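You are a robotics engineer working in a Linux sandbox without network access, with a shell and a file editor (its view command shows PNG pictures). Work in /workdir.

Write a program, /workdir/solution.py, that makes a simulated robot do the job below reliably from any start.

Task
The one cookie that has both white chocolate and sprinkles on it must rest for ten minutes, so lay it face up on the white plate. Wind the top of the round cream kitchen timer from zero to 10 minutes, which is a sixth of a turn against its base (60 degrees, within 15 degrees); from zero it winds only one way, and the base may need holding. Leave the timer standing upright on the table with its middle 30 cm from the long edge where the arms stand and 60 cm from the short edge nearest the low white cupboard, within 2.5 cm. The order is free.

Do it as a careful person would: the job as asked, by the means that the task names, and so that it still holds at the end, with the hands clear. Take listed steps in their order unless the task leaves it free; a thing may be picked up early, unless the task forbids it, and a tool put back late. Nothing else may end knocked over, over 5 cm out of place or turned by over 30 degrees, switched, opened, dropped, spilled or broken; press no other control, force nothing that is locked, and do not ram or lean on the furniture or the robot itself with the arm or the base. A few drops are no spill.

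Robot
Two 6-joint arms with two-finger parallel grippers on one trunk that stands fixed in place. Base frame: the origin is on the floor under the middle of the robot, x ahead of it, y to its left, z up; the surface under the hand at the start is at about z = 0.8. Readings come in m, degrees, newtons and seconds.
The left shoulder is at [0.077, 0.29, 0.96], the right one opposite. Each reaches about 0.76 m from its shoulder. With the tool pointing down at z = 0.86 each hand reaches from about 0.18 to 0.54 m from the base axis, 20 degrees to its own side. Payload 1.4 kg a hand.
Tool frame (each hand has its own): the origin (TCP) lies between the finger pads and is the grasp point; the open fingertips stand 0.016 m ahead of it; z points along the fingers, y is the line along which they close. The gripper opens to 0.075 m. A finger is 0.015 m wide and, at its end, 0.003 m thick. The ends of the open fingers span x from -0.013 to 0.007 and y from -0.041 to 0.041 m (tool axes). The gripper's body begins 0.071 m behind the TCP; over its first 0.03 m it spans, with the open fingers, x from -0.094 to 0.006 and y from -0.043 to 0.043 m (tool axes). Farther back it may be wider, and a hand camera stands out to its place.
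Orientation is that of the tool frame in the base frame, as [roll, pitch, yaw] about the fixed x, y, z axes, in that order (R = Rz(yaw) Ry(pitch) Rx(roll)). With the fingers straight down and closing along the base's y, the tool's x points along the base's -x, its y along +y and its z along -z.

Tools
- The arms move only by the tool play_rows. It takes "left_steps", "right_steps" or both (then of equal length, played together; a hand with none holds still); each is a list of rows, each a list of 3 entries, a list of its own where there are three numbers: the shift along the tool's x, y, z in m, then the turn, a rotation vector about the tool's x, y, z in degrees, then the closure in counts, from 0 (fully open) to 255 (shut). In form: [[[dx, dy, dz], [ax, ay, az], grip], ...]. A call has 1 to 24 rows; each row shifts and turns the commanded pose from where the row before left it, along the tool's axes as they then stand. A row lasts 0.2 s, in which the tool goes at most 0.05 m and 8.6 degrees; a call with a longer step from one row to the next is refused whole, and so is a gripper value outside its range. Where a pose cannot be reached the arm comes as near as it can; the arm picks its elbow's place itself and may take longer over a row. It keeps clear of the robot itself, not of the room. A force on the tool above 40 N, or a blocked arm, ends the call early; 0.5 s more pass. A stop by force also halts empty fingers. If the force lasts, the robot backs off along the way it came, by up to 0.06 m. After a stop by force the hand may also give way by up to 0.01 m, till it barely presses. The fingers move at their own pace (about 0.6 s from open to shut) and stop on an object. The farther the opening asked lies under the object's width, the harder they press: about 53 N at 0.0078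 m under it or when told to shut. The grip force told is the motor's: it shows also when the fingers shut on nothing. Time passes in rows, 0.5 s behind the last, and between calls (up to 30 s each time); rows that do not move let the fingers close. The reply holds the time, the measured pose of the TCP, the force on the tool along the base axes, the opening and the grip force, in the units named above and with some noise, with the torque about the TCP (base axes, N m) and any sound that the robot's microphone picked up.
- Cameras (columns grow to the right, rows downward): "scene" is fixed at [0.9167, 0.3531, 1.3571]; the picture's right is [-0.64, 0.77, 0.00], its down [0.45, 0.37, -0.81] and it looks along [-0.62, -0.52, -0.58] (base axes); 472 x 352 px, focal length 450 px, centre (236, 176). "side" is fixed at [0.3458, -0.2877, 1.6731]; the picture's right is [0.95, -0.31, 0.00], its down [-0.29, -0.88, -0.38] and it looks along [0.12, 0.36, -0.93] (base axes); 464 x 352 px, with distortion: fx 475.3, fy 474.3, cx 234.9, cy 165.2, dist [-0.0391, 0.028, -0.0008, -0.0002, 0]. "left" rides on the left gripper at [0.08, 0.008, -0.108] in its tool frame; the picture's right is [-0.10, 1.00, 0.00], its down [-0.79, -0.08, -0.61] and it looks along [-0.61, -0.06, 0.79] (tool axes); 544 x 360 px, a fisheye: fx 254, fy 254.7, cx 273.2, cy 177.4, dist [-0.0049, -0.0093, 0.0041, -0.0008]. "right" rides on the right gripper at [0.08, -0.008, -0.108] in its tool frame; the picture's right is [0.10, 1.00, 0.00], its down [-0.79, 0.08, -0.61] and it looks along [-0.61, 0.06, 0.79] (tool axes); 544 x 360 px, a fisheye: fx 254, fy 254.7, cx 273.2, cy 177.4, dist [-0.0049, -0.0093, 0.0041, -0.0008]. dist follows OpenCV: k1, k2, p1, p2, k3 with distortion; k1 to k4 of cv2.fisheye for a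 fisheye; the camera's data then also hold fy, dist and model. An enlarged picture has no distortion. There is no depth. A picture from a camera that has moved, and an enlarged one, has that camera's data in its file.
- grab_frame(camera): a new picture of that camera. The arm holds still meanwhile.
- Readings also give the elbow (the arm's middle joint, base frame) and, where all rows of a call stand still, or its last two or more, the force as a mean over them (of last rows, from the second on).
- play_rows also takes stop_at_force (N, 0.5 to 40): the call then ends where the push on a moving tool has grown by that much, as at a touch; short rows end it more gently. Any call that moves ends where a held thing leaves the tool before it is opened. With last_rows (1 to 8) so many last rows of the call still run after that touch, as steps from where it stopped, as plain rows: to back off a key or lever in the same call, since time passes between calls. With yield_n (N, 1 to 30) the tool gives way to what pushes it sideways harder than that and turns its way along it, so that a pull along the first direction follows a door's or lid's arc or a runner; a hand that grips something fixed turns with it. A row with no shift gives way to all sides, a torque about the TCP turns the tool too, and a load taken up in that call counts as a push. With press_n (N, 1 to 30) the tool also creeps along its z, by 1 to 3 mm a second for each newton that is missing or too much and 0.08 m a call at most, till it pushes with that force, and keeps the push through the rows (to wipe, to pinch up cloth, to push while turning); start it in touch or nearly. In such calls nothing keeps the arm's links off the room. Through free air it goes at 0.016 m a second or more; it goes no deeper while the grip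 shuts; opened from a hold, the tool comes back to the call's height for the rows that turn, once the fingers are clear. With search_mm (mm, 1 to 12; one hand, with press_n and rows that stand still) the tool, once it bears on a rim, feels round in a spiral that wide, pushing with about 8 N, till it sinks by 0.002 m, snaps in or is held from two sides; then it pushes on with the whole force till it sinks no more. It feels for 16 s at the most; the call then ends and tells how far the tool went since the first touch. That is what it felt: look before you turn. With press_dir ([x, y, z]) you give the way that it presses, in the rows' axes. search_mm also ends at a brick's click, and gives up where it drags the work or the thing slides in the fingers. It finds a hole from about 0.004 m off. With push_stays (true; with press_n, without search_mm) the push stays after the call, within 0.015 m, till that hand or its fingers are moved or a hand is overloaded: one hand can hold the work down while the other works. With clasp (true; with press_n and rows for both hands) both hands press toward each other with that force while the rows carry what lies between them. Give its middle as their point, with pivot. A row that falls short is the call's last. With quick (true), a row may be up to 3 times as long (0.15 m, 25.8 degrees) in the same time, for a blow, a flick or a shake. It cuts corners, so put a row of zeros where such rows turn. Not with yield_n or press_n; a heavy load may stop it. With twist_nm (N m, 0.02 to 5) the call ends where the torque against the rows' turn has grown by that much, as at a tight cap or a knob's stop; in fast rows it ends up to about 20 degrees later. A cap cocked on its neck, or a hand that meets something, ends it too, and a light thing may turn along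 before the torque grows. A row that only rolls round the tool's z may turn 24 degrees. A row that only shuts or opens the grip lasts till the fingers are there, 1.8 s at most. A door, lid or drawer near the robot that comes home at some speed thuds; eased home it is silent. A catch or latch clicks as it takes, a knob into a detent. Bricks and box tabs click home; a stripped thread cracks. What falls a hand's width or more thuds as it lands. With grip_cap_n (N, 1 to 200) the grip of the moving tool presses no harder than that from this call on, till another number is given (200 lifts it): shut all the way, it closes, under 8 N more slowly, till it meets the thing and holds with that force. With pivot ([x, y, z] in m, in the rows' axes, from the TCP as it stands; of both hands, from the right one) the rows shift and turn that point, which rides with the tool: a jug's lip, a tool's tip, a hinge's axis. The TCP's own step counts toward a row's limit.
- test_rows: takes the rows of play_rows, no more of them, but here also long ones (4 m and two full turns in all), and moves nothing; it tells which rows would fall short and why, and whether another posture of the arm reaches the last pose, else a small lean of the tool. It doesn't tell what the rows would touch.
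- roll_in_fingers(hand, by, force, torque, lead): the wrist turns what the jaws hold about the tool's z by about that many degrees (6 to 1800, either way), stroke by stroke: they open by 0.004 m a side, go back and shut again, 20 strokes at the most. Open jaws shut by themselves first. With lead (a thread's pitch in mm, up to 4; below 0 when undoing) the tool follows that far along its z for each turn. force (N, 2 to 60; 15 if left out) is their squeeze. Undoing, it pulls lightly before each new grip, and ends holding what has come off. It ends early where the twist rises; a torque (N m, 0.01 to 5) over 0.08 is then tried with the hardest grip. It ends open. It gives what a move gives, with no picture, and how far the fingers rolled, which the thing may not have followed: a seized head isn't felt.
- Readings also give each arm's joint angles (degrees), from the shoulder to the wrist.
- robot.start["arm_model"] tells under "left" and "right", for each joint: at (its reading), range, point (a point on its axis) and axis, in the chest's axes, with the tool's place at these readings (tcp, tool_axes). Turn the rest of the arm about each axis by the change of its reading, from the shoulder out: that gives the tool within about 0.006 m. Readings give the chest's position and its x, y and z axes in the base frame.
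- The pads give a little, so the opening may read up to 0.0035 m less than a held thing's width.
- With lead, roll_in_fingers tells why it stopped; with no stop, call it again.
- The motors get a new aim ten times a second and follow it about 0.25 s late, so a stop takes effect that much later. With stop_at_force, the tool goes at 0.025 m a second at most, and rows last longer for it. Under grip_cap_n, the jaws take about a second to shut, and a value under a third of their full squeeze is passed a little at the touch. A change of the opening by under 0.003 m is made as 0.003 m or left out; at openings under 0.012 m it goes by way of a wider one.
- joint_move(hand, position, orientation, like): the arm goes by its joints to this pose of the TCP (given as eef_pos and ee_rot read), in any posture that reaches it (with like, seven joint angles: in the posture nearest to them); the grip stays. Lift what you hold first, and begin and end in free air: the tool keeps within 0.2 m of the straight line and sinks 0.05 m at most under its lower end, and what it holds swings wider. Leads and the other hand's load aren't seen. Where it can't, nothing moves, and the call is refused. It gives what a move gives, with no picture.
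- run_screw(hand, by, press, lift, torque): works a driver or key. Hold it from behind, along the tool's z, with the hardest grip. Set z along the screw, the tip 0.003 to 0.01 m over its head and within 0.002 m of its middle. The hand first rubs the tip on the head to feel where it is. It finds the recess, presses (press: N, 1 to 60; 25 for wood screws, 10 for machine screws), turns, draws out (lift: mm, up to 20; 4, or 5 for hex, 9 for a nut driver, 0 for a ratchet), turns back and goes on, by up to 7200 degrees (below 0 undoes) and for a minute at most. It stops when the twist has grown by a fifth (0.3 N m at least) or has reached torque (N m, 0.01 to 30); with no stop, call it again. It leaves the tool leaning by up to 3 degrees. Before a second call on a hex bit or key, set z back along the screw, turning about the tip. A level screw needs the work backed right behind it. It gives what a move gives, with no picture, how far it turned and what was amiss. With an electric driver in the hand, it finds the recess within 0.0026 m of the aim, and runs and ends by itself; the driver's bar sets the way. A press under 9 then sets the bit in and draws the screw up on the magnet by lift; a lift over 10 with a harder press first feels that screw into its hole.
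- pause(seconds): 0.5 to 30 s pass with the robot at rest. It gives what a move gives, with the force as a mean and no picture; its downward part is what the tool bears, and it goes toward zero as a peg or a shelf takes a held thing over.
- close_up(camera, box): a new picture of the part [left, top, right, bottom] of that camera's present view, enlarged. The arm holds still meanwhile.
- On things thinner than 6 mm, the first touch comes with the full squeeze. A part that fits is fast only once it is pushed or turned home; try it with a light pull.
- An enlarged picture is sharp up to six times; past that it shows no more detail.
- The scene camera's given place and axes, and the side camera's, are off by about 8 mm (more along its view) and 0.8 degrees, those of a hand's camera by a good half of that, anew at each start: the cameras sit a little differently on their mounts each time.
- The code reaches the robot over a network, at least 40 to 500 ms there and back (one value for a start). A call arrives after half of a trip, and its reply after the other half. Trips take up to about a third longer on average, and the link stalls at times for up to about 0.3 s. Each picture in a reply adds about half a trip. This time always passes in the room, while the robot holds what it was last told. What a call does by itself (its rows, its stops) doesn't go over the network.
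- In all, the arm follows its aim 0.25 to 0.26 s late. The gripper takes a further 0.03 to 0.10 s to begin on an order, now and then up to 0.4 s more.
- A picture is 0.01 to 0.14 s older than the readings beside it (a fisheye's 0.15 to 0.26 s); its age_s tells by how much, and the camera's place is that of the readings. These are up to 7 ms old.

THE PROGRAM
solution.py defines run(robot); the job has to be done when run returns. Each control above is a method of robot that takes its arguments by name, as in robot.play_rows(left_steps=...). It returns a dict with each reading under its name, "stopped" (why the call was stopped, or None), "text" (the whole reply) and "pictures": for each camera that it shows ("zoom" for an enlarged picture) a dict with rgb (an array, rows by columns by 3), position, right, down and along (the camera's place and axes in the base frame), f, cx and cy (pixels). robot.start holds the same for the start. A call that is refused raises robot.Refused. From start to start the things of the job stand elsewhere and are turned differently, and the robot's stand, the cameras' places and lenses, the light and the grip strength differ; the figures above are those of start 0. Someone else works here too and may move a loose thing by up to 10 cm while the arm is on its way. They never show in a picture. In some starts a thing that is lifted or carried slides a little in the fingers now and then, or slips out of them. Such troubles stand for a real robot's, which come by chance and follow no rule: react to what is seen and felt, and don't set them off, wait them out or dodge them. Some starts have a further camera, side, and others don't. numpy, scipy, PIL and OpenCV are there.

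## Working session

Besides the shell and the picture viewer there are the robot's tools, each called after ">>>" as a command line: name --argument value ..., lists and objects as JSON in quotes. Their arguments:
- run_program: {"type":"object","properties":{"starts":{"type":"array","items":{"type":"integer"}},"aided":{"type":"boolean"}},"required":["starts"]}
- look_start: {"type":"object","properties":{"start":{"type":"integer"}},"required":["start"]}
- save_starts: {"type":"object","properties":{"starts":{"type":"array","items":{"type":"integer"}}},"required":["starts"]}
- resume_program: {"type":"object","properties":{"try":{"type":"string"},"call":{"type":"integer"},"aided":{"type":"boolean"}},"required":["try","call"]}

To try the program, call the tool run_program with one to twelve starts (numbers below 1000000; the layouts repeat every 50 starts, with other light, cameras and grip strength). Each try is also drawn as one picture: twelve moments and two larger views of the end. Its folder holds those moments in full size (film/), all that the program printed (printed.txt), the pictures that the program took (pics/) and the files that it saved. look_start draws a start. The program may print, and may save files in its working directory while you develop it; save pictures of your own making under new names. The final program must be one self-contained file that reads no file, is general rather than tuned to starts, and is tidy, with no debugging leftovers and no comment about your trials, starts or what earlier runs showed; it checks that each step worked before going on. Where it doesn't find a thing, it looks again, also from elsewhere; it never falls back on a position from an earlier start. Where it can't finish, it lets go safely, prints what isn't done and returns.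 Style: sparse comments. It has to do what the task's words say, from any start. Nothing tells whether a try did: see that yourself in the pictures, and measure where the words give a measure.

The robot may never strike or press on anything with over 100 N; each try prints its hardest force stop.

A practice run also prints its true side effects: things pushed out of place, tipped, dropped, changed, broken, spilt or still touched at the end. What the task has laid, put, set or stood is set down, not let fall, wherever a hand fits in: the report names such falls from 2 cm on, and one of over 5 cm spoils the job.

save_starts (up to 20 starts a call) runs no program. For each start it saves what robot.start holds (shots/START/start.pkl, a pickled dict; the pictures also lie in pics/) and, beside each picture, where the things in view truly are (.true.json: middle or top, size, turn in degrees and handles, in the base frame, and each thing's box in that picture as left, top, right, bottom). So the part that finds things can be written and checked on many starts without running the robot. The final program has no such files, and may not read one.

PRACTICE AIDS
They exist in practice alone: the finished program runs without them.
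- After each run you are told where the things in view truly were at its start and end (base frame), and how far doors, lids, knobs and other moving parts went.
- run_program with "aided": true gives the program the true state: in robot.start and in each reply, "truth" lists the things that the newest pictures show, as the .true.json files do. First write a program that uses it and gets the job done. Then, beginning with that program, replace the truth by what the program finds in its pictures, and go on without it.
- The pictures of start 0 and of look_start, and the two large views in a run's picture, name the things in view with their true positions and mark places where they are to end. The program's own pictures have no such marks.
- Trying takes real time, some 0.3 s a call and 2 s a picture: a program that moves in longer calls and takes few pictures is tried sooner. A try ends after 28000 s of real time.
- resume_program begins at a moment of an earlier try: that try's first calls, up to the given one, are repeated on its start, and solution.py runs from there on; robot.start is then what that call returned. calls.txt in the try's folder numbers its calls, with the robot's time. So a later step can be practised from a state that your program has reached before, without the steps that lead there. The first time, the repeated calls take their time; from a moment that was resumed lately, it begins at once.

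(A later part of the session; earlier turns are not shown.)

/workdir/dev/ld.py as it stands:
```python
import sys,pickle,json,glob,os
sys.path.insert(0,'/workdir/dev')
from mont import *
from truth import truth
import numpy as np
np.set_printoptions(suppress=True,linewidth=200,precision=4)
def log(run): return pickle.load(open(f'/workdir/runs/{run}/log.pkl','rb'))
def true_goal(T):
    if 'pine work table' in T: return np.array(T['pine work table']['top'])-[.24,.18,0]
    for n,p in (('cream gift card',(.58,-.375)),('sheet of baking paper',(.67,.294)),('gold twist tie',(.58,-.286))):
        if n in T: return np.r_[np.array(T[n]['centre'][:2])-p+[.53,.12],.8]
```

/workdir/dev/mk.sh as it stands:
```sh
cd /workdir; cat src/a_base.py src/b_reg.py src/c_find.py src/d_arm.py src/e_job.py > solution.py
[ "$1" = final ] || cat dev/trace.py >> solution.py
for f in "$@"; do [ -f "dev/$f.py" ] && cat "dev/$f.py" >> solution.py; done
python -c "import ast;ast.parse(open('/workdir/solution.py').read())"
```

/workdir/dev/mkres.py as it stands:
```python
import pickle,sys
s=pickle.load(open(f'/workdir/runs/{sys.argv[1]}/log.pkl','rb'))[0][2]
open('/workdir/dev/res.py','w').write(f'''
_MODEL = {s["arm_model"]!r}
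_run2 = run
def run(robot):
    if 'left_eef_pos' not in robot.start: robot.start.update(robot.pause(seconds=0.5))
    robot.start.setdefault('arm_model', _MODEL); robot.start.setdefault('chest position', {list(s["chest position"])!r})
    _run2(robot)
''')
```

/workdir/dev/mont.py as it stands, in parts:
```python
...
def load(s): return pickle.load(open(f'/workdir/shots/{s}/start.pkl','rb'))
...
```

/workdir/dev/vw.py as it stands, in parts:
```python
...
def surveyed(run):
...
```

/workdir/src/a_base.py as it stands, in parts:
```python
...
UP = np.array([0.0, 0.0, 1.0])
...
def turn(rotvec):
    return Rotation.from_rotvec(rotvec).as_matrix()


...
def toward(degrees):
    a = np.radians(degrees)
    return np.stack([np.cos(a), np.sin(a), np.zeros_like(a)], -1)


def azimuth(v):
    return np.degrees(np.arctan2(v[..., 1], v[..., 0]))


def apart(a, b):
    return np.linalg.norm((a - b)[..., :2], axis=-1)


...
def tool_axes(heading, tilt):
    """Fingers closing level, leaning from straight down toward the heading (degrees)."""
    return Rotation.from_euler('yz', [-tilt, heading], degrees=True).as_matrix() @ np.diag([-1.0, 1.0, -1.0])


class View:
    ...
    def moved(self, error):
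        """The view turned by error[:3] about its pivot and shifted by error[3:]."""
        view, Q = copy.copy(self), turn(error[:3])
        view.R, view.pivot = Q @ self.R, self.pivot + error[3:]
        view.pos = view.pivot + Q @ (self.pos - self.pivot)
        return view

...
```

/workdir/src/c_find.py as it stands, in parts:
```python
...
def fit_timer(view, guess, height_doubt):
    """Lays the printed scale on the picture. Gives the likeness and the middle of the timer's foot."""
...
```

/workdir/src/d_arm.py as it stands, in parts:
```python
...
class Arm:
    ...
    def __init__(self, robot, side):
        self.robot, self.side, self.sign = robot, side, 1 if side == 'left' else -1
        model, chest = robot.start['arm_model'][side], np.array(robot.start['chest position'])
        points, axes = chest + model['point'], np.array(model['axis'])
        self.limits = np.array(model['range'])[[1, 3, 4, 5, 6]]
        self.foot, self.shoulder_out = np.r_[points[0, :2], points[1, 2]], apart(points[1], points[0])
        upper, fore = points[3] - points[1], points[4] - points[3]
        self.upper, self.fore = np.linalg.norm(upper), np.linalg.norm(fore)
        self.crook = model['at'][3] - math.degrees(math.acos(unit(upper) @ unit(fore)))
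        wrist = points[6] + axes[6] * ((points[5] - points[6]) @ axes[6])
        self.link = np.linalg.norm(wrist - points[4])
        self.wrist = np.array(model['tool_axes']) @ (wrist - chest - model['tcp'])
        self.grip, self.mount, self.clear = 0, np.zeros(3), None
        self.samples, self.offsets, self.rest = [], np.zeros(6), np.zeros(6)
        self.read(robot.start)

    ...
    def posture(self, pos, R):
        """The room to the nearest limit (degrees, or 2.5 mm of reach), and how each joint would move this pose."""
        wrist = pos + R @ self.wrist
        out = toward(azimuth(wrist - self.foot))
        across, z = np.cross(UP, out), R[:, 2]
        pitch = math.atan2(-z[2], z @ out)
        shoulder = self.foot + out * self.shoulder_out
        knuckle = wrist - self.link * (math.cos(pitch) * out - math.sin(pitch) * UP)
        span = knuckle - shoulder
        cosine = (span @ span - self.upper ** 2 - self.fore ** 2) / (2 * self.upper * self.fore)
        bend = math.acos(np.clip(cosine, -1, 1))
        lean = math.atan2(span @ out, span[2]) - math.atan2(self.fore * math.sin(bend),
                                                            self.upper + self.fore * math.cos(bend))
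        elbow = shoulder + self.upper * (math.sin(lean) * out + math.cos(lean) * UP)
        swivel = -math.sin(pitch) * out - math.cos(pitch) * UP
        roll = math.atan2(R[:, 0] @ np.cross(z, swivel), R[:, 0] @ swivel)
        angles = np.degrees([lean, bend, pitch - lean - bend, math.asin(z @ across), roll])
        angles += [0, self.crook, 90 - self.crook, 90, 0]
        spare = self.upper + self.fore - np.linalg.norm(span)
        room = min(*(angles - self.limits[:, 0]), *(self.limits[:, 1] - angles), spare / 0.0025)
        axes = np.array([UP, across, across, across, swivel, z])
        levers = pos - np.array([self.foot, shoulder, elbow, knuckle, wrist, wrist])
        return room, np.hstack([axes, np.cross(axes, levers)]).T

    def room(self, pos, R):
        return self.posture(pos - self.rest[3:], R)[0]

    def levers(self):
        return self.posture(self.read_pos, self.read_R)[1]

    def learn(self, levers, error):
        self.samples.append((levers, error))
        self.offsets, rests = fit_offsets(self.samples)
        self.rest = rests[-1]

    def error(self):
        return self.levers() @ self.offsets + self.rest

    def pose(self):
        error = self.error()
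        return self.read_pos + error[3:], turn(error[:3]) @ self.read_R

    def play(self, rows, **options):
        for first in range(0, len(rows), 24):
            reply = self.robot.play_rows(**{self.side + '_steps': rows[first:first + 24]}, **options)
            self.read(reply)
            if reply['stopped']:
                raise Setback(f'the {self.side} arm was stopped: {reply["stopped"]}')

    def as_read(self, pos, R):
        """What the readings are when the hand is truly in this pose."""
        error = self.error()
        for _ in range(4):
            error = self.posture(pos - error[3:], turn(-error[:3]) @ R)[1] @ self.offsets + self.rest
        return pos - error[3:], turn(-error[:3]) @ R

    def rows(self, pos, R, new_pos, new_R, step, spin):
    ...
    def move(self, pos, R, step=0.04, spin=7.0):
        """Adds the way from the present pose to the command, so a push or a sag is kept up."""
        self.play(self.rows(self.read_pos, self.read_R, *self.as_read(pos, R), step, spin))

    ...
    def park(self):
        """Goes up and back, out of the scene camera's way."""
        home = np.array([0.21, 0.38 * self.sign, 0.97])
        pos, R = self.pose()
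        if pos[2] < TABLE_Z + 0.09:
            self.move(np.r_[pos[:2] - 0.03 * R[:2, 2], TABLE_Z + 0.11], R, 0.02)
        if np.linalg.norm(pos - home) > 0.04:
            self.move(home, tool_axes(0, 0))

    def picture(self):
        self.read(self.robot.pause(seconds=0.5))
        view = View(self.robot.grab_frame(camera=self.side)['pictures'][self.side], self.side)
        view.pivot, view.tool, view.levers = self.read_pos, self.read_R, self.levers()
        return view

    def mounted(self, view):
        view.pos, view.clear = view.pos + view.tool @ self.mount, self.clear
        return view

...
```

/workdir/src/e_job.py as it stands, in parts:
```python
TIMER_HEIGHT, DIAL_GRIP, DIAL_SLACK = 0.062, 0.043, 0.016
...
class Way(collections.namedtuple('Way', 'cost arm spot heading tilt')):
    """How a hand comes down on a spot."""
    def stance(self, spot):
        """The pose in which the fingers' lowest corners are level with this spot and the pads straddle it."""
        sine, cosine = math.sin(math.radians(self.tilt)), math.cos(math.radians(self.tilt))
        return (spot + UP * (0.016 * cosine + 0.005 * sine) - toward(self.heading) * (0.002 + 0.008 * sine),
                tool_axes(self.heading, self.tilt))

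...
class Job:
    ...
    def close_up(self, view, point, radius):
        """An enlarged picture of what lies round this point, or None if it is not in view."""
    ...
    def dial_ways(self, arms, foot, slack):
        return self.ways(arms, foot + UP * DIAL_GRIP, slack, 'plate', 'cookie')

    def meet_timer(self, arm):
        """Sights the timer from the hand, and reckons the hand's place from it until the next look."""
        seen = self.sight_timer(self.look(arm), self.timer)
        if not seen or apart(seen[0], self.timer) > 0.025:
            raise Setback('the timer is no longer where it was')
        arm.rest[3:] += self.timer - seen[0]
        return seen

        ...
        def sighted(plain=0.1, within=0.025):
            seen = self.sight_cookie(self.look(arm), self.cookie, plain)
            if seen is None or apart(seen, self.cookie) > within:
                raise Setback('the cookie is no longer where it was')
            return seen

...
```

View /workdir/view/t314.png

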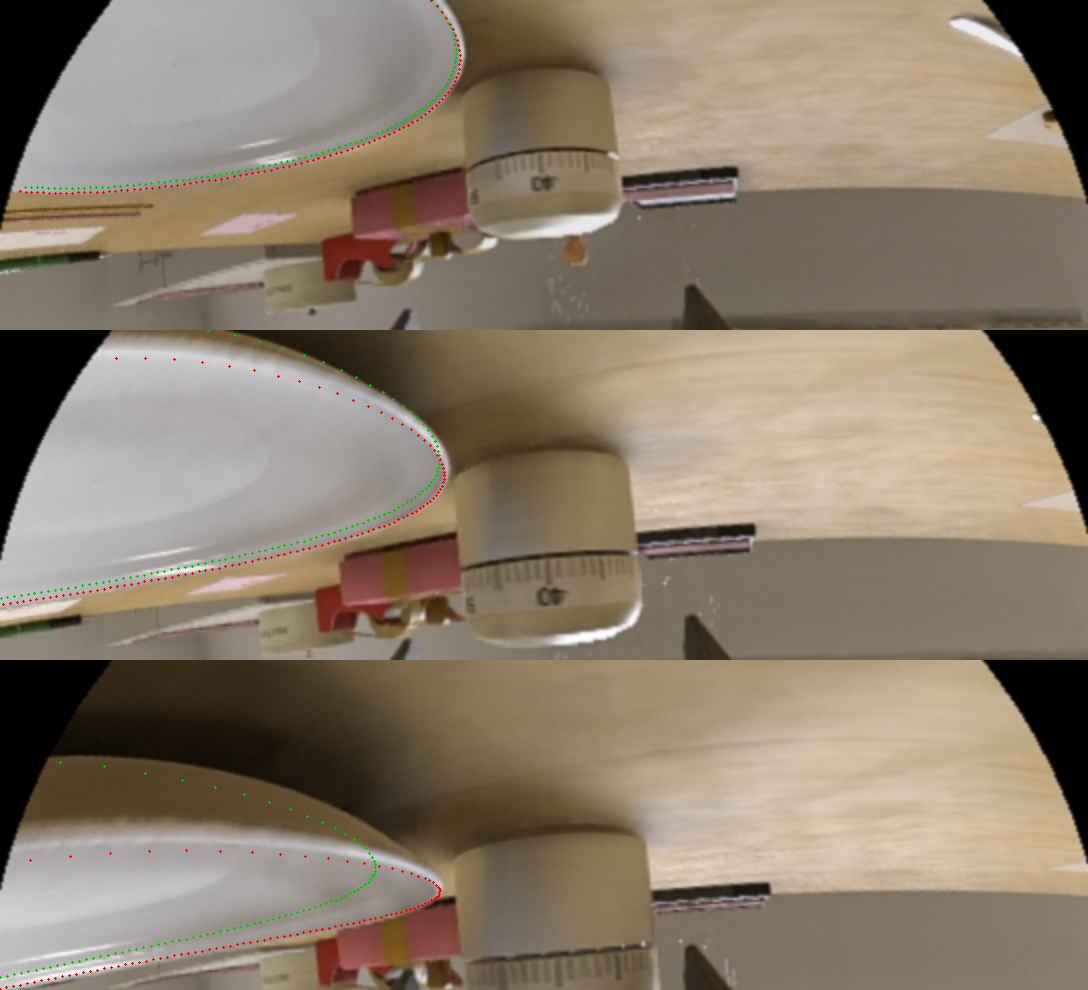

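```bash
cd /workdir && python dev/mkres.py 083_start314 && cat > dev/w1.py <<'EOF'

def _run2(robot):
    job = Job(robot); arm = job.left
    timer = np.array([0.7393, 0.0552, 0.8]); out = toward(-19.8)
    err = np.r_[np.radians(5.4) * -toward(70.2), -0.004, -0.007, 0.0187]
    def meas(tag):
        v = arm.mounted(arm.picture()).moved(err)
        r = robot.pause(seconds=0.5)
        z = job.close_up(v, timer + UP * 0.035, 0.06)
        like, foot = fit_timer(z, timer, 0.008)
        print(tag, 'q', r['left_joint angles'][1:5], 'read out %.1f z %.1f' % (1000 * (arm.read_pos - timer) @ out, 1000 * arm.read_pos[2]),
              'short by %.1f dz %.1f like %.2f' % (1000 * (foot - timer) @ out, 1000 * (foot - timer)[2], like), r['left_wrist_force'])
    meas('0')
    def step(d, dz=0):
        arm.play([[((out * d + UP * dz) / 3 @ arm.read_R).tolist(), [0, 0, 0], 0]] * 3)
    for k in range(8):
        step(0.005); meas('fwd')
    for k in range(3):
        step(0, -0.005); meas('down')
    for k in range(4):
        step(-0.007); meas('back')
EOF
sh dev/mk.sh res w1
```

```text
(no output)
```

>>> resume_program --try "083_start314" --call 59

```text
start 314: the program ran to its end; ended at 249 s after 79 calls; force stops 0; side effects: none; picture: runs/084_start314/film.png
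truly, at the start (base frame, m): sprinkled dipped cookie middle [0.421, 0.056, 0.804], turned 59.0 degrees; side plate middle [0.605, 0.003, 0.81], turned 86.0 degrees; dial middle [0.726, 0.143, 0.848], turned to 0.0 degrees (shut 0.0, open 355.0); kitchen timer middle [0.726, 0.143, 0.817], turned 9.0 degrees; pine work table top [0.82, 0.4, 0.8], turned -90.0 degrees; bent silver twist tie middle [0.477, -0.237, 0.801]; small steel spoon middle [0.706, 0.274, 0.805], turned -102.0 degrees; small glass bowl of sprinkles middle [0.663, 0.427, 0.815], turned -90.0 degrees; gold twist tie middle [0.63, -0.186, 0.801]; pink twist tie middle [0.63, -0.206, 0.801]
truly, at the end (base frame, m): sprinkled dipped cookie middle [0.421, 0.056, 0.804], turned 59.0 degrees; side plate middle [0.61, 0.012, 0.81], turned 77.0 degrees; dial middle [0.734, 0.062, 0.848], turned to 0.0 degrees (shut 0.0, open 355.0); kitchen timer middle [0.734, 0.062, 0.817], turned 10.0 degrees; pine work table top [0.82, 0.4, 0.8], turned -90.0 degrees; standing clear gift bag middle [0.855, 0.07, 0.85]; small steel spoon middle [0.706, 0.274, 0.805], turned -102.0 degrees; box lid middle [0.875, -0.08, 0.832], turned -94.0 degrees; gold twist tie middle [0.63, -0.186, 0.801]; pink twist tie middle [0.63, -0.206, 0.801]; near right dipped cookie middle [0.715, 0.36, 0.804], turned -90.0 degrees; far right dipped cookie middle [0.78, 0.351, 0.804], turned -90.0 degrees; red ink pad middle [0.994, 0.09, 0.807], turned -90.0 degrees; sheet of baking paper middle [0.72, 0.394, 0.8], its own corners [[0.577, 0.474, 0.8], [0.578, 0.315, 0.8], [0.863, 0.315, 0.8], [0.862, 0.474, 0.8]], 100% lying open; bent silver twist tie middle [0.477, -0.237, 0.801]; pink gift card middle [0.82, -0.255, 0.8], turned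 -86.0 degrees
truly, parts that move: dial turns from 0 (shut) to 355 (open) degrees: 0 at the start, 0 to 0 on the way, 0 at the end
0 q [61.9, 0.0, 57.2, 4.2] read out -49.6 z 848.8 short by -5.2 dz 2.1 like 0.79 [-5.8, 4.0, 1.0]
fwd q [63.6, 0.0, 53.9, 4.9] read out -41.6 z 851.0 short by -5.0 dz 1.6 like 0.78 [-6.7, 2.2, 0.9]
fwd q [65.7, 0.0, 49.6, 7.0] read out -35.1 z 852.0 short by -4.0 dz 1.8 like 0.79 [-7.3, 2.9, -0.3]
fwd q [67.4, 0.0, 46.4, 8.7] read out -30.8 z 852.2 short by -3.0 dz 2.0 like 0.78 [-7.5, 2.6, -0.3]
fwd q [69.6, 0.0, 41.9, 11.0] read out -25.8 z 851.9 short by -2.0 dz 2.5 like 0.79 [-5.0, 1.2, 0.5]
fwd q [72.6, 0.0, 35.9, 14.0] read out -19.8 z 852.8 short by 0.3 dz 2.6 like 0.80 [2.0, -1.0, 1.4]
fwd q [77.0, 0.0, 29.0, 18.1] read out -18.6 z 838.3 short by 6.0 dz 3.8 like 0.73 [8.0, -3.9, 0.3]
fwd q [83.5, 0.0, 17.8, 23.6] read out -14.4 z 830.6 short by 24.9 dz 7.8 like 0.76 [4.4, -1.0, -2.3]
fwd q [81.9, 0.0, 16.7, 23.2] read out -6.6 z 860.8 short by -2.5 dz 6.7 like 0.80 [-3.4, 1.5, 1.9]
down q [83.3, 0.0, 16.2, 22.9] read out -9.2 z 843.5 short by -13.9 dz 0.8 like 0.77 [-2.5, 1.3, 1.2]
down q [85.4, 0.0, 15.4, 23.6] read out -13.7 z 822.2 short by -3.0 dz 3.2 like 0.69 [1.9, -0.6, -1.9]
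down q [84.3, 0.0, 19.2, 20.3] read out -14.3 z 814.4 short by 26.4 dz 4.2 like 0.76 [6.8, -2.2, -2.8]
back q [74.8, 0.0, 34.4, 12.6] read out -6.8 z 874.0 short by 10.7 dz 14.5 like 0.72 [-14.8, 4.8, 1.2]
back q [71.5, 0.0, 42.2, 9.0] read out -24.6 z 833.6 short by -1.7 dz 1.7 like 0.74 [-10.1, 3.3, -0.5]
back q [69.9, 0.0, 47.0, 6.8] read out -33.0 z 823.3 short by -4.2 dz 2.5 like 0.75 [3.8, -1.7, -0.5]
back q [68.0, 0.0, 51.8, 4.4] read out -40.8 z 817.3 short by -5.3 dz 2.5 like 0.75 [5.4, -1.0, -2.0]
```

```bash
cd /workdir && cat > dev/t_el.py <<'EOF'
import glob,pickle,numpy as np,sys
for d in sorted(sum((glob.glob(f'/workdir/runs/{p}*') for p in sys.argv[1:]),[])):
    try: L=pickle.load(open(d+'/log.pkl','rb'))
    except Exception: continue
    out=[];prev=None
    for k,(n,kw,r) in enumerate(L):
        if 'left_eef_pos' not in r: continue
        for s in ('left','right'):
            e=r[s+'_joint angles'][3]
            if e<42 and prev is not None:
                dz=np.linalg.norm(np.array(r[s+'_eef_pos'])-prev[s+'_eef_pos'])*1000
                out.append('%s%d:%.0f%s'%(s[0],k,e,'(%.1f)'%dz if n=='pause' else ''))
        prev=r
    if out: print(d.split('/')[-1],' '.join(out)[:260])
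EOF
python dev/t_el.py 063 068 069 071 076 083
```

```text
068_start114 l52:41 l53:41 l54:40
076_start164 l51:40 l52:40 l53:40
083_start314 l62:28 l63:28 l64:32 l65:28 l66:26(8.4)
```

```bash
cd /workdir && python - <<'EOF'
p='src/d_arm.py'; s=open(p).read()
def rep(a,b):
    global s
    assert s.count(a)==1,(a,s.count(a))
    s=s.replace(a,b)
rep("""        self.samples, self.offsets, self.rest = [], np.zeros(6), np.zeros(6)
""","""        self.samples, self.offsets, self.rest, self.sighted = [], np.zeros(6), np.zeros(6), np.zeros(6)
""")
rep("""        return self.posture(pos - self.rest[3:], R)[0]
""","""        return self.posture(*self.as_read(pos, R, 1))[0]
""")
rep("""        self.rest = rests[-1]

    def error(self):
        return self.levers() @ self.offsets + self.rest
""","""        self.rest, self.sighted = rests[-1], np.zeros(6)

    def error(self, levers=None):
        return (self.levers() if levers is None else levers) @ self.offsets + self.rest + self.sighted
""")
rep("""    def as_read(self, pos, R):
        \"\"\"What the readings are when the hand is truly in this pose.\"\"\"
        error = self.error()
        for _ in range(4):
            error = self.posture(pos - error[3:], turn(-error[:3]) @ R)[1] @ self.offsets + self.rest
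        return pos - error[3:], turn(-error[:3]) @ R
""","""    def as_read(self, pos, R, rounds=5):
        \"\"\"What the readings are when the hand is truly in this pose.\"\"\"
        read = pos, R
        for _ in range(rounds):
            error = self.error(self.posture(*read)[1])
            read = pos - error[3:], turn(-error[:3]) @ R
        return read
""")
rep("""            self.move(home, tool_axes(0, 0))
""","""            self.move(home, tool_axes(0, 0))
        self.sighted = np.zeros(6)
""")
open(p,'w').write(s)
p='src/e_job.py'; s=open(p).read()
rep("arm.rest[3:] += self.timer - seen[0]","arm.sighted[3:] += self.timer - seen[0]")
open(p,'w').write(s)
EOF
cat > dev/t_room.py <<'EOF'
exec(open('/workdir/dev/vw.py').read())
import time
j,_=surveyed('083_start314'); a=j.left
print(np.degrees(a.offsets).round(1),a.rest)
j.timer=np.array([.7393,.0552,.8]); j.plate=np.array([.6095,.001,.8]); j.cookie=np.array([.425,.057,.8])
t=time.time(); W=j.dial_ways(j.arms,j.timer,DIAL_SLACK); print('time',time.time()-t,len(W))
def elbow(pos,R):
    wrist=pos+R@a.wrist; out=toward(azimuth(wrist-a.foot)); z=R[:,2]; pitch=math.atan2(-z[2],z@out)
    span=wrist-a.link*(math.cos(pitch)*out-math.sin(pitch)*UP)-a.foot-out*a.shoulder_out
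    return math.degrees(math.acos(np.clip((span@span-a.upper**2-a.fore**2)/(2*a.upper*a.fore),-1,1)))+a.crook
for w in sorted(W,key=lambda w:w.cost)[:6]+[Way(0,a,np.array([.7317,.0579,.843]),-19.8,62)]:
    st=w.stance(w.spot)
    print('%.1f h%.0f t%.0f short %.0f room %.1f elbow1 %.1f elbow5 %.1f elbow6 %.1f'%(w.cost,w.heading,w.tilt,1000*apart(w.spot,j.timer),a.room(*st),elbow(*a.as_read(*st,1)),elbow(*a.as_read(*st)),elbow(*a.as_read(*st,6))))
print('check',elbow(np.array([0.7269,0.0672,0.8334]),Rotation.from_euler('xyz',[178.3,56.5,160.3],degrees=True).as_matrix()),28.1)
EOF
python dev/t_room.py
```

```text
[-0.7 -4.   4.7 -6.1  0.9 -0.5] [-0.0004 -0.0071 -0.0012  0.0007  0.005   0.0042]
time 4.092282295227051 19
7.1 h-20 t62 short 8 room 4.7 elbow1 38.2 elbow5 41.3 elbow6 41.3
7.5 h-30 t62 short 8 room 3.7 elbow1 35.6 elbow5 39.0 elbow6 39.0
7.9 h-20 t62 short 16 room 7.5 elbow1 44.6 elbow5 47.2 elbow6 47.2
8.2 h-20 t66 short 8 room 8.7 elbow1 47.1 elbow5 49.6 elbow6 49.6
8.5 h-30 t62 short 16 room 6.4 elbow1 42.4 elbow5 45.1 elbow6 45.1
8.6 h-30 t66 short 8 room 7.7 elbow1 45.1 elbow5 47.6 elbow6 47.6
0.0 h-20 t62 short 8 room 4.7 elbow1 38.2 elbow5 41.4 elbow6 41.4
check 28.435441147000518 28.1
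```

```bash
cd /workdir && python - <<'EOF'
p='src/d_arm.py'; s=open(p).read()
a="""        spare = self.upper + self.fore - np.linalg.norm(span)
"""
assert a in s
s=s.replace(a,"""        spare = self.upper + self.fore - np.linalg.norm(span) - 0.005  # a nearly straight arm shakes
""")
open(p,'w').write(s)
EOF
python dev/t_room.py | head -6; sh dev/mk.sh res
```

```text
[-0.7 -4.   4.7 -6.1  0.9 -0.5] [-0.0004 -0.0071 -0.0012  0.0007  0.005   0.0042]
time 3.856321334838867 12
9.0 h-20 t62 short 16 room 5.5 elbow1 44.6 elbow5 47.2 elbow6 47.2
9.1 h-20 t66 short 8 room 6.7 elbow1 47.1 elbow5 49.6 elbow6 49.6
9.7 h-20 t62 short 8 room 2.7 elbow1 38.2 elbow5 41.3 elbow6 41.3
9.7 h-30 t66 short 8 room 5.7 elbow1 45.1 elbow5 47.6 elbow6 47.6
```

>>> resume_program --try "083_start314" --call 40

```text
start 314: the program ran to its end; ended at 454 s after 189 calls; force stops 0; side effects: none; picture: runs/085_start314/film.png
truly, at the start (base frame, m): sprinkled dipped cookie middle [0.421, 0.056, 0.804], turned 59.0 degrees; side plate middle [0.605, 0.003, 0.81], turned 86.0 degrees; dial middle [0.726, 0.143, 0.848], turned to 0.0 degrees (shut 0.0, open 355.0); kitchen timer middle [0.726, 0.143, 0.817], turned 9.0 degrees; pine work table top [0.82, 0.4, 0.8], turned -90.0 degrees; bent silver twist tie middle [0.477, -0.237, 0.801]; small steel spoon middle [0.706, 0.274, 0.805], turned -102.0 degrees; small glass bowl of sprinkles middle [0.663, 0.427, 0.815], turned -90.0 degrees; gold twist tie middle [0.63, -0.186, 0.801]; pink twist tie middle [0.63, -0.206, 0.801]
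truly, at the end (base frame, m): sprinkled dipped cookie middle [0.605, 0.004, 0.81], turned 52.0 degrees; side plate middle [0.605, 0.003, 0.81], turned 86.0 degrees; dial middle [0.589, 0.219, 0.848], turned to 57.8 degrees (shut 0.0, open 355.0); kitchen timer middle [0.589, 0.219, 0.817], turned -45.0 degrees; pine work table top [0.82, 0.4, 0.8], turned -90.0 degrees; bent silver twist tie middle [0.477, -0.237, 0.801]
truly, parts that move: dial turns from 0 (shut) to 355 (open) degrees: 0 at the start, 0 to 60.5 on the way, 57.8 at the end
Done.
```

```bash
cd /workdir && grep -A22 -m1 "take_timer" runs/085_start314/trace.txt | grep "take_timer\|meet_timer\|settle\|fingers" | cut -c1-170; python dev/t_el.py 085; sh dev/mk.sh
```

```text
 25 130.7   take_timer(W(left c9.2 [725.1, 60.5, 843.0] h-20 t62)) -> W(left c18.4 [725.1, 60.5, 843.0] h-20 t66)
 34 186.7     meet_timer(left) -> ([746.7, 54.9, 816.0] V9)
 37 188.1     settle(left, [690.9, 72.8, 865.7], R(h-19.8 t66.0 r0.0))
 38 194.4     meet_timer(left) -> ([744.5, 55.4, 801.9] V11)
 41 195.8     settle(left, [716.3, 63.6, 854.1], R(h-19.8 t66.0 r0.0))
085_start314 l47:41 l48:41 l49:38 l50:36 l51:38
```

>>> run_program --starts '[167,168,170,171,172,174,175,177,179,181,182,183]'

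```text
start 167: the program ran to its end; ended at 290 s after 186 calls; force stops 0; side effects: none; picture: runs/086_start167/film.png
truly, at the start (base frame, m): sprinkled dipped cookie middle [0.336, 0.053, 0.804], turned -148.0 degrees; side plate middle [0.585, -0.065, 0.81], turned 173.0 degrees; dial middle [0.627, 0.097, 0.848], turned to 0.0 degrees (shut 0.0, open 355.0); kitchen timer middle [0.627, 0.097, 0.817], turned -95.0 degrees; bent silver twist tie middle [0.377, -0.237, 0.801]; gold twist tie middle [0.53, -0.186, 0.801]; pink twist tie middle [0.53, -0.207, 0.801]; cream gift card middle [0.53, -0.275, 0.8], turned -4.0 degrees; small steel spoon middle [0.606, 0.274, 0.805], turned -102.0 degrees; small glass bowl of sprinkles middle [0.563, 0.427, 0.815], turned -90.0 degrees; near right dipped cookie middle [0.615, 0.36, 0.804], turned -90.0 degrees; pen middle [0.55, -0.35, 0.805], turned -2.0 degrees
truly, at the end (base frame, m): sprinkled dipped cookie middle [0.587, -0.066, 0.81], turned -156.0 degrees; side plate middle [0.585, -0.065, 0.81], turned 173.0 degrees; dial middle [0.492, 0.214, 0.848], turned to 61.1 degrees (shut 0.0, open 355.0); kitchen timer middle [0.492, 0.214, 0.817], turned -86.0 degrees; pine work table top [0.72, 0.4, 0.8], turned -90.0 degrees; bent silver twist tie middle [0.377, -0.237, 0.801]; pen middle [0.55, -0.35, 0.805], turned -2.0 degrees; cream gift card middle [0.53, -0.275, 0.8], turned -4.0 degrees; small glass bowl of sprinkles middle [0.563, 0.427, 0.815], turned -90.0 degrees; pink twist tie middle [0.53, -0.207, 0.801]; gold twist tie middle [0.53, -0.186, 0.801]; near right dipped cookie middle [0.615, 0.36, 0.804], turned -90.0 degrees; small steel spoon middle [0.606, 0.274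, 0.805], turned -102.0 degrees
truly, parts that move: dial turns from 0 (shut) to 355 (open) degrees: 0 at the start, 0 to 62.9 on the way, 61.1 at the end; ink pad lid turns from 0 (shut) to 178 (open) degrees: 178 at the start, 178 to 178 on the way, 178 at the end
Done.

start 168: the program ran to its end; ended at 327 s after 202 calls; force stops 0; side effects: none; picture: runs/086_start168/film.png
truly, at the start (base frame, m): sprinkled dipped cookie middle [0.37, -0.018, 0.804], turned -164.0 degrees; side plate middle [0.597, -0.162, 0.81], turned 51.0 degrees; dial middle [0.663, 0.017, 0.848], turned to 0.0 degrees (shut 0.0, open 355.0); kitchen timer middle [0.663, 0.017, 0.817], turned -140.0 degrees; pine work table top [0.77, 0.3, 0.8], turned -90.0 degrees; bent silver twist tie middle [0.427, -0.337, 0.801]; gold twist tie middle [0.58, -0.286, 0.801]; pink twist tie middle [0.58, -0.307, 0.801]; small steel spoon middle [0.656, 0.174, 0.805], turned -102.0 degrees
truly, at the end (base frame, m): sprinkled dipped cookie middle [0.605, -0.161, 0.81], turned -172.0 degrees; side plate middle [0.597, -0.162, 0.81], turned 51.0 degrees; dial middle [0.536, 0.119, 0.848], turned to 63.3 degrees (shut 0.0, open 355.0); kitchen timer middle [0.536, 0.119, 0.817], turned -136.0 degrees; pine work table top [0.77, 0.3, 0.8], turned -90.0 degrees; bent silver twist tie middle [0.427, -0.337, 0.801]; cream gift card middle [0.58, -0.375, 0.8], turned -4.0 degrees; pink twist tie middle [0.58, -0.307, 0.801]; gold twist tie middle [0.58, -0.286, 0.801]; stirring spoon middle [0.525, 0.63, 0.807], turned -82.0 degrees; pen middle [0.6, -0.45, 0.805], turned -2.0 degrees; small glass bowl of sprinkles middle [0.613, 0.327, 0.815], turned -90.0 degrees
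truly, parts that move: dial turns from 0 (shut) to 355 (open) degrees: 0 at the start, 0 to 65.1 on the way, 63.3 at the end
Looking again: the cookie is no longer where it was.
Done.

start 170: the program ran to its end; ended at 297 s after 188 calls; force stops 0; side effects: none; picture: runs/086_start170/film.png
truly, at the start (base frame, m): sprinkled dipped cookie middle [0.312, -0.03, 0.804], turned 177.0 degrees; side plate middle [0.595, -0.139, 0.81], turned -7.0 degrees; dial middle [0.451, 0.07, 0.848], turned to 0.0 degrees (shut 0.0, open 355.0); kitchen timer middle [0.451, 0.07, 0.817], turned 76.0 degrees; pine work table top [0.72, 0.35, 0.8], turned -90.0 degrees; bent silver twist tie middle [0.377, -0.287, 0.801]; small steel spoon middle [0.606, 0.224, 0.805], turned -102.0 degrees; gold twist tie middle [0.53, -0.236, 0.801]; small glass bowl of sprinkles middle [0.563, 0.377, 0.815], turned -90.0 degrees; pink twist tie middle [0.53, -0.257, 0.801]; near right dipped cookie middle [0.615, 0.31, 0.804], turned -90.0 degrees; sheet of baking paper middle [0.62, 0.344, 0.8], its own corners [[0.477, 0.423, 0.8], [0.478, 0.264, 0.8], [0.763, 0.265, 0.8], [0.762, 0.424, 0.8]], 100% lying open; cream gift card middle [0.53, -0.325, 0.8], turned -4.0 degrees
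truly, at the end (base frame, m): sprinkled dipped cookie middle [0.597, -0.148, 0.81], turned 167.0 degrees; side plate middle [0.595, -0.139, 0.81], turned -7.0 degrees; dial middle [0.478, 0.172, 0.848], turned to 62.3 degrees (shut 0.0, open 355.0); kitchen timer middle [0.478, 0.172, 0.817], turned -173.0 degrees; pine work table top [0.72, 0.35, 0.8], turned -90.0 degrees; bent silver twist tie middle [0.377, -0.287, 0.801]; cream gift card middle [0.53, -0.325, 0.8], turned -4.0 degrees; pen middle [0.55, -0.4, 0.805], turned -2.0 degrees; small glass bowl of sprinkles middle [0.563, 0.377, 0.815], turned -90.0 degrees; pink twist tie middle [0.53, -0.257, 0.801]; gold twist tie middle [0.53, -0.236, 0.801]; stirring spoon middle [0.475, 0.68, 0.807], turned -82.0 degrees; near right dipped cookie middle [0.615, 0.31, 0.804], turned -90.0 degrees; sheet of baking paper middle [0.62, 0.344, 0.8], its own corners [[0.477, 0.423, 0.8], [0.478, 0.264, 0.8], [0.763, 0.265, 0.8], [0.762, 0.424, 0.8]], 100% lying open; small steel spoon middle [0.606, 0.224, 0.805], turned -102.0 degrees
truly, parts that move: dial turns from 0 (shut) to 355 (open) degrees: 0 at the start, 0 to 64 on the way, 62.3 at the end; peg jaw turns from 0 (shut) to 14 (open) degrees: -0 at the start, -0 to -0 on the way, -0 at the end; peg jaw turns from 0 (shut) to 14 (open) degrees: -0 at the start, -0 to -0 on the way, -0 at the end; peg jaw turns from 0 (shut) to 14 (open) degrees: -0 at the start, -0 to -0 on the way, -0 at the end
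Done.

start 171: the program ran to its end; ended at 363 s after 197 calls; force stops 0; side effects: none; picture: runs/086_start171/film.png
truly, at the start (base frame, m): sprinkled dipped cookie middle [0.399, -0.014, 0.804], turned 118.0 degrees; side plate middle [0.588, -0.136, 0.81], turned -70.0 degrees; dial middle [0.525, 0.035, 0.848], turned to 0.0 degrees (shut 0.0, open 355.0); kitchen timer middle [0.525, 0.035, 0.817], turned 79.0 degrees; pine work table top [0.77, 0.3, 0.8], turned -90.0 degrees; bent silver twist tie middle [0.427, -0.337, 0.801]; gold twist tie middle [0.58, -0.286, 0.801]; pink twist tie middle [0.58, -0.307, 0.801]; small steel spoon middle [0.656, 0.174, 0.805], turned -102.0 degrees; small glass bowl of sprinkles middle [0.613, 0.327, 0.815], turned -90.0 degrees; cream gift card middle [0.58, -0.375, 0.8], turned -4.0 degrees; near right dipped cookie middle [0.665, 0.26, 0.804], turned -90.0 degrees; sheet of baking paper middle [0.67, 0.294, 0.8], its own corners [[0.527, 0.373, 0.8], [0.528, 0.214, 0.8], [0.813, 0.215, 0.8], [0.812, 0.374, 0.8]], 100% lying open
truly, at the end (base frame, m): sprinkled dipped cookie middle [0.59, -0.127, 0.81], turned 105.0 degrees; side plate middle [0.588, -0.136, 0.81], turned -70.0 degrees; dial middle [0.524, 0.115, 0.848], turned to 61.3 degrees (shut 0.0, open 355.0); kitchen timer middle [0.524, 0.115, 0.817], turned 175.0 degrees; pine work table top [0.77, 0.3, 0.8], turned -90.0 degrees; bent silver twist tie middle [0.427, -0.337, 0.801]; cream gift card middle [0.58, -0.375, 0.8], turned -4.0 degrees; pink twist tie middle [0.58, -0.307, 0.801]; gold twist tie middle [0.58, -0.286, 0.801]; pen middle [0.6, -0.45, 0.805], turned -2.0 degrees; stirring spoon middle [0.525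, 0.63, 0.807], turned -82.0 degrees; small glass bowl of sprinkles middle [0.613, 0.327, 0.815], turned -90.0 degrees
truly, parts that move: dial turns from 0 (shut) to 355 (open) degrees: 0 at the start, 0 to 63.6 on the way, 61.3 at the end
Done.

start 172: the program ran to its end; ended at 317 s after 199 calls; force stops 0; side effects: none; picture: runs/086_start172/film.png
truly, at the start (base frame, m): sprinkled dipped cookie middle [0.476, -0.036, 0.804], turned 54.0 degrees; side plate middle [0.68, -0.14, 0.81], turned -90.0 degrees; dial middle [0.639, 0.018, 0.848], turned to 0.0 degrees (shut 0.0, open 355.0); kitchen timer middle [0.639, 0.018, 0.817], turned -151.0 degrees; pine work table top [0.82, 0.35, 0.8], turned -90.0 degrees; bent silver twist tie middle [0.477, -0.287, 0.801]; gold twist tie middle [0.63, -0.236, 0.801]; pink twist tie middle [0.63, -0.257, 0.801]; cream gift card middle [0.63, -0.325, 0.8], turned -4.0 degrees; small steel spoon middle [0.706, 0.224, 0.805], turned -102.0 degrees
truly, at the end (base frame, m): sprinkled dipped cookie middle [0.68, -0.134, 0.81], turned 48.0 degrees; side plate middle [0.68, -0.14, 0.81], turned -90.0 degrees; dial middle [0.586, 0.165, 0.848], turned to 63.0 degrees (shut 0.0, open 355.0); kitchen timer middle [0.586, 0.165, 0.817], turned -143.0 degrees; pine work table top [0.82, 0.35, 0.8], turned -90.0 degrees; bent silver twist tie middle [0.477, -0.287, 0.801]; cream gift card middle [0.63, -0.325, 0.8], turned -4.0 degrees
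truly, parts that move: dial turns from 0 (shut) to 355 (open) degrees: 0 at the start, 0 to 64.7 on the way, 63 at the end; peg jaw turns from 0 (shut) to 14 (open) degrees: -0 at the start, -0 to -0 on the way, -0 at the end
Looking again: the timer is no longer where it was.
Done.

start 174: the program ran to its end; ended at 375 s after 204 calls; force stops 0; side effects: none; picture: runs/086_start174/film.png
truly, at the start (base frame, m): sprinkled dipped cookie middle [0.402, 0.049, 0.804], turned -154.0 degrees; side plate middle [0.573, -0.037, 0.81], turned -77.0 degrees; dial middle [0.552, 0.128, 0.848], turned to 0.0 degrees (shut 0.0, open 355.0); kitchen timer middle [0.552, 0.128, 0.817], turned 54.0 degrees; pine work table top [0.72, 0.4, 0.8], turned -90.0 degrees; bent silver twist tie middle [0.377, -0.237, 0.801]; gold twist tie middle [0.53, -0.186, 0.801]; pink twist tie middle [0.53, -0.207, 0.801]; small steel spoon middle [0.606, 0.274, 0.805], turned -102.0 degrees; cream gift card middle [0.53, -0.275, 0.8], turned -4.0 degrees; small glass bowl of sprinkles middle [0.563, 0.427, 0.815], turned -90.0 degrees; near right dipped cookie middle [0.615, 0.36, 0.804], turned -90.0 degrees; sheet of baking paper middle [0.62, 0.394, 0.8], its own corners [[0.477, 0.473, 0.8], [0.478, 0.314, 0.8], [0.763, 0.315, 0.8], [0.762, 0.474, 0.8]], 100% lying open
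truly, at the end (base frame, m): sprinkled dipped cookie middle [0.572, -0.042, 0.81], turned -175.0 degrees; side plate middle [0.573, -0.037, 0.81], turned -77.0 degrees; dial middle [0.485, 0.224, 0.848], turned to 62.3 degrees (shut 0.0, open 355.0); kitchen timer middle [0.485, 0.224, 0.817], turned -37.0 degrees; pine work table top [0.72, 0.4, 0.8], turned -90.0 degrees; bent silver twist tie middle [0.377, -0.237, 0.801]; pen middle [0.55, -0.35, 0.805], turned -2.0 degrees; cream gift card middle [0.53, -0.275, 0.8], turned -4.0 degrees; small glass bowl of sprinkles middle [0.563, 0.427, 0.815], turned -90.0 degrees; pink twist tie middle [0.53, -0.207, 0.801]; gold twist tie middle [0.53, -0.186, 0.801]; near right dipped cookie middle [0.615, 0.36, 0.804], turned -90.0 degrees; small steel spoon middle [0.606, 0.274, 0.805], turned -102.0 degrees
truly, parts that move: dial turns from 0 (shut) to 355 (open) degrees: 0 at the start, 0 to 64.8 on the way, 62.3 at the end
Looking again: the cookie is no longer where it was.
Done.

start 175: the program ran to its end; ended at 326 s after 182 calls; force stops 0; side effects: none; picture: runs/086_start175/film.png
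truly, at the start (base frame, m): sprinkled dipped cookie middle [0.418, -0.081, 0.804], turned 142.0 degrees; side plate middle [0.661, -0.129, 0.81], turned 83.0 degrees; dial middle [0.574, 0.025, 0.848], turned to 0.0 degrees (shut 0.0, open 355.0); kitchen timer middle [0.574, 0.025, 0.817], turned 58.0 degrees; pine work table top [0.82, 0.35, 0.8], turned -90.0 degrees; bent silver twist tie middle [0.477, -0.287, 0.801]; pen middle [0.65, -0.4, 0.805], turned -2.0 degrees; cream gift card middle [0.63, -0.325, 0.8], turned -4.0 degrees
truly, at the end (base frame, m): sprinkled dipped cookie middle [0.663, -0.123, 0.81], turned 133.0 degrees; side plate middle [0.661, -0.129, 0.81], turned 83.0 degrees; dial middle [0.58, 0.171, 0.848], turned to 62.2 degrees (shut 0.0, open 355.0); kitchen timer middle [0.58, 0.171, 0.817], turned -28.0 degrees; pine work table top [0.82, 0.35, 0.8], turned -90.0 degrees; bent silver twist tie middle [0.477, -0.287, 0.801]; cream gift card middle [0.63, -0.325, 0.8], turned -4.0 degrees
truly, parts that move: dial turns from 0 (shut) to 355 (open) degrees: 0 at the start, 0 to 64.7 on the way, 62.2 at the end
Done.

start 177: the program ran to its end; ended at 315 s after 197 calls; force stops 0; side effects: none; picture: runs/086_start177/film.png
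truly, at the start (base frame, m): sprinkled dipped cookie middle [0.397, -0.145, 0.804], turned 102.0 degrees; side plate middle [0.696, -0.158, 0.81], turned 1.0 degrees; dial middle [0.605, -0.019, 0.848], turned to 0.0 degrees (shut 0.0, open 355.0); kitchen timer middle [0.605, -0.019, 0.817], turned -81.0 degrees; pine work table top [0.82, 0.3, 0.8], turned -90.0 degrees; bent silver twist tie middle [0.477, -0.337, 0.801]; pen middle [0.65, -0.45, 0.805], turned -2.0 degrees; cream gift card middle [0.63, -0.375, 0.8], turned -4.0 degrees
truly, at the end (base frame, m): sprinkled dipped cookie middle [0.7, -0.161, 0.81], turned 89.0 degrees; side plate middle [0.696, -0.158, 0.81], turned 1.0 degrees; dial middle [0.588, 0.118, 0.848], turned to 62.8 degrees (shut 0.0, open 355.0); kitchen timer middle [0.588, 0.118, 0.817], turned -70.0 degrees; pine work table top [0.82, 0.3, 0.8], turned -90.0 degrees; bent silver twist tie middle [0.477, -0.337, 0.801]
truly, parts that move: dial turns from 0 (shut) to 355 (open) degrees: 0 at the start, 0 to 64.8 on the way, 62.8 at the end; peg jaw turns from 0 (shut) to 14 (open) degrees: -0 at the start, -0 to -0 on the way, -0 at the end
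Done.

start 179: the program ran to its end; ended at 477 s after 281 calls; force stops 0; side effects: none; picture: runs/086_start179/film.png
truly, at the start (base frame, m): sprinkled dipped cookie middle [0.407, 0.068, 0.804], turned 143.0 degrees; side plate middle [0.61, -0.059, 0.81], turned 85.0 degrees; dial middle [0.68, 0.107, 0.848], turned to 0.0 degrees (shut 0.0, open 355.0); kitchen timer middle [0.68, 0.107, 0.817], turned 26.0 degrees; pine work table top [0.77, 0.4, 0.8], turned -90.0 degrees; bent silver twist tie middle [0.427, -0.237, 0.801]; gold twist tie middle [0.58, -0.186, 0.801]; pink twist tie middle [0.58, -0.207, 0.801]; cream gift card middle [0.58, -0.275, 0.8], turned -4.0 degrees; pen middle [0.6, -0.35, 0.805], turned -2.0 degrees; small steel spoon middle [0.656, 0.274, 0.805], turned -102.0 degrees
truly, at the end (base frame, m): sprinkled dipped cookie middle [0.611, -0.051, 0.81], turned 131.0 degrees; side plate middle [0.61, -0.059, 0.81], turned 85.0 degrees; dial middle [0.531, 0.217, 0.848], turned to 61.9 degrees (shut 0.0, open 355.0); kitchen timer middle [0.531, 0.217, 0.817], turned -58.0 degrees; pine work table top [0.77, 0.4, 0.8], turned -90.0 degrees; bent silver twist tie middle [0.427, -0.237, 0.801]; cream gift card middle [0.58, -0.275, 0.8], turned -4.0 degrees; pen middle [0.6, -0.35, 0.805], turned -2.0 degrees; small glass bowl of sprinkles middle [0.613, 0.427, 0.815], turned -90.0 degrees; pink twist tie middle [0.58, -0.207, 0.801]; gold twist tie middle [0.58, -0.186, 0.801]
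truly, parts that move: dial turns from 0 (shut) to 355 (open) degrees: 0 at the start, 0 to 64 on the way, 61.9 at the end
Looking again: the timer is no longer where it was.
Done.

start 181: the program ran to its end; ended at 295 s after 186 calls; force stops 0; side effects: none; picture: runs/086_start181/film.png
truly, at the start (base frame, m): sprinkled dipped cookie middle [0.413, -0.057, 0.804], turned -124.0 degrees; side plate middle [0.582, -0.076, 0.81], turned -178.0 degrees; dial middle [0.439, 0.031, 0.848], turned to 0.0 degrees (shut 0.0, open 355.0); kitchen timer middle [0.439, 0.031, 0.817], turned 170.0 degrees; pine work table top [0.72, 0.35, 0.8], turned -90.0 degrees; bent silver twist tie middle [0.377, -0.287, 0.801]; pen middle [0.55, -0.4, 0.805], turned -2.0 degrees; cream gift card middle [0.53, -0.325, 0.8], turned -4.0 degrees; small steel spoon middle [0.606, 0.224, 0.805], turned -102.0 degrees; pink twist tie middle [0.53, -0.256, 0.801]; gold twist tie middle [0.53, -0.236, 0.801]; small glass bowl of sprinkles middle [0.563, 0.377, 0.815], turned -90.0 degrees; near right dipped cookie middle [0.615, 0.31, 0.804], turned -90.0 degrees; sheet of baking paper middle [0.62, 0.344, 0.8], its own corners [[0.477, 0.424, 0.8], [0.478, 0.265, 0.8], [0.763, 0.265, 0.8], [0.762, 0.424, 0.8]], 100% lying open
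truly, at the end (base frame, m): sprinkled dipped cookie middle [0.586, -0.074, 0.81], turned -138.0 degrees; side plate middle [0.582, -0.076, 0.81], turned -178.0 degrees; dial middle [0.485, 0.17, 0.848], turned to 62.9 degrees (shut 0.0, open 355.0); kitchen timer middle [0.485, 0.17, 0.817], turned -152.0 degrees; pine work table top [0.72, 0.35, 0.8], turned -90.0 degrees; bent silver twist tie middle [0.377, -0.287, 0.801]; cream gift card middle [0.53, -0.325, 0.8], turned -4.0 degrees; pen middle [0.55, -0.4, 0.805], turned -2.0 degrees; small glass bowl of sprinkles middle [0.563, 0.377, 0.815], turned -90.0 degrees; pink twist tie middle [0.53, -0.256, 0.801]; gold twist tie middle [0.53, -0.236, 0.801]; stirring spoon middle [0.475, 0.68, 0.807], turned -82.0 degrees; near right dipped cookie middle [0.615, 0.31, 0.804], turned -90.0 degrees; sheet of baking paper middle [0.62, 0.344, 0.8], its own corners [[0.477, 0.424, 0.8], [0.478, 0.265, 0.8], [0.763, 0.265, 0.8], [0.762, 0.424, 0.8]], 100% lying open
truly, parts that move: dial turns from 0 (shut) to 355 (open) degrees: 0 at the start, 0 to 64.5 on the way, 62.9 at the end
Done.

start 182: the program ran to its end; ended at 305 s after 177 calls; force stops 0; side effects: none; picture: runs/086_start182/film.png
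truly, at the start (base frame, m): sprinkled dipped cookie middle [0.365, -0.072, 0.804], turned 39.0 degrees; side plate middle [0.639, -0.064, 0.81], turned -99.0 degrees; dial middle [0.526, 0.095, 0.848], turned to 0.0 degrees (shut 0.0, open 355.0); kitchen timer middle [0.526, 0.095, 0.817], turned 13.0 degrees; pine work table top [0.77, 0.35, 0.8], turned -90.0 degrees; bent silver twist tie middle [0.427, -0.287, 0.801]; gold twist tie middle [0.58, -0.236, 0.801]; pink twist tie middle [0.58, -0.257, 0.801]; small glass bowl of sprinkles middle [0.613, 0.377, 0.815], turned -90.0 degrees; small steel spoon middle [0.656, 0.224, 0.805], turned -102.0 degrees; near right dipped cookie middle [0.665, 0.31, 0.804], turned -90.0 degrees; cream gift card middle [0.58, -0.325, 0.8], turned -4.0 degrees; sheet of baking paper middle [0.67, 0.344, 0.8], its own corners [[0.527, 0.423, 0.8], [0.528, 0.264, 0.8], [0.813, 0.265, 0.8], [0.812, 0.424, 0.8]], 100% lying open; far right dipped cookie middle [0.73, 0.301, 0.804], turned -90.0 degrees; pen middle [0.6, -0.4, 0.805], turned -2.0 degrees
truly, at the end (base frame, m): sprinkled dipped cookie middle [0.649, -0.059, 0.81], turned 33.0 degrees; side plate middle [0.639, -0.064, 0.81], turned -99.0 degrees; dial middle [0.531, 0.165, 0.848], turned to 62.6 degrees (shut 0.0, open 355.0); kitchen timer middle [0.531, 0.165, 0.817], turned -49.0 degrees; pine work table top [0.77, 0.35, 0.8], turned -90.0 degrees; bent silver twist tie middle [0.427, -0.287, 0.801]; cream gift card middle [0.58, -0.325, 0.8], turned -4.0 degrees; pen middle [0.6, -0.4, 0.805], turned -2.0 degrees; pink twist tie middle [0.58, -0.257, 0.801]; small glass bowl of sprinkles middle [0.613, 0.377, 0.815], turned -90.0 degrees; gold twist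 tie middle [0.58, -0.236, 0.801]
truly, parts that move: dial turns from 0 (shut) to 355 (open) degrees: 0 at the start, 0 to 65 on the way, 62.6 at the end
Done.

start 183: the program ran to its end; ended at 338 s after 192 calls; force stops 0; side effects: none; picture: runs/086_start183/film.png
truly, at the start (base frame, m): sprinkled dipped cookie middle [0.353, -0.083, 0.804], turned -52.0 degrees; side plate middle [0.607, -0.074, 0.81], turned -165.0 degrees; dial middle [0.555, 0.085, 0.848], turned to 0.0 degrees (shut 0.0, open 355.0); kitchen timer middle [0.555, 0.085, 0.817], turned 63.0 degrees; pine work table top [0.77, 0.4, 0.8], turned -90.0 degrees; bent silver twist tie middle [0.427, -0.237, 0.801]; gold twist tie middle [0.58, -0.186, 0.801]; pink twist tie middle [0.58, -0.207, 0.801]; cream gift card middle [0.58, -0.275, 0.8], turned -4.0 degrees; small steel spoon middle [0.656, 0.274, 0.805], turned -102.0 degrees; small glass bowl of sprinkles middle [0.613, 0.427, 0.815], turned -90.0 degrees; pen middle [0.6, -0.35, 0.805], turned -2.0 degrees; near right dipped cookie middle [0.665, 0.36, 0.804], turned -90.0 degrees; sheet of baking paper middle [0.67, 0.394, 0.8], its own corners [[0.527, 0.473, 0.8], [0.528, 0.314, 0.8], [0.813, 0.315, 0.8], [0.812, 0.474, 0.8]], 100% lying open
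truly, at the end (base frame, m): sprinkled dipped cookie middle [0.608, -0.073, 0.81], turned -65.0 degrees; side plate middle [0.607, -0.074, 0.81], turned -165.0 degrees; dial middle [0.532, 0.221, 0.848], turned to 61.2 degrees (shut 0.0, open 355.0); kitchen timer middle [0.532, 0.221, 0.817], turned -23.0 degrees; pine work table top [0.77, 0.4, 0.8], turned -90.0 degrees; bent silver twist tie middle [0.427, -0.237, 0.801]; cream gift card middle [0.58, -0.275, 0.8], turned -4.0 degrees; pen middle [0.6, -0.35, 0.805], turned -2.0 degrees; small glass bowl of sprinkles middle [0.613, 0.427, 0.815], turned -90.0 degrees; pink twist tie middle [0.58, -0.207, 0.801]
truly, parts that move: dial turns from 0 (shut) to 355 (open) degrees: 0 at the start, 0 to 63.7 on the way, 61.2 at the end
Done.
```

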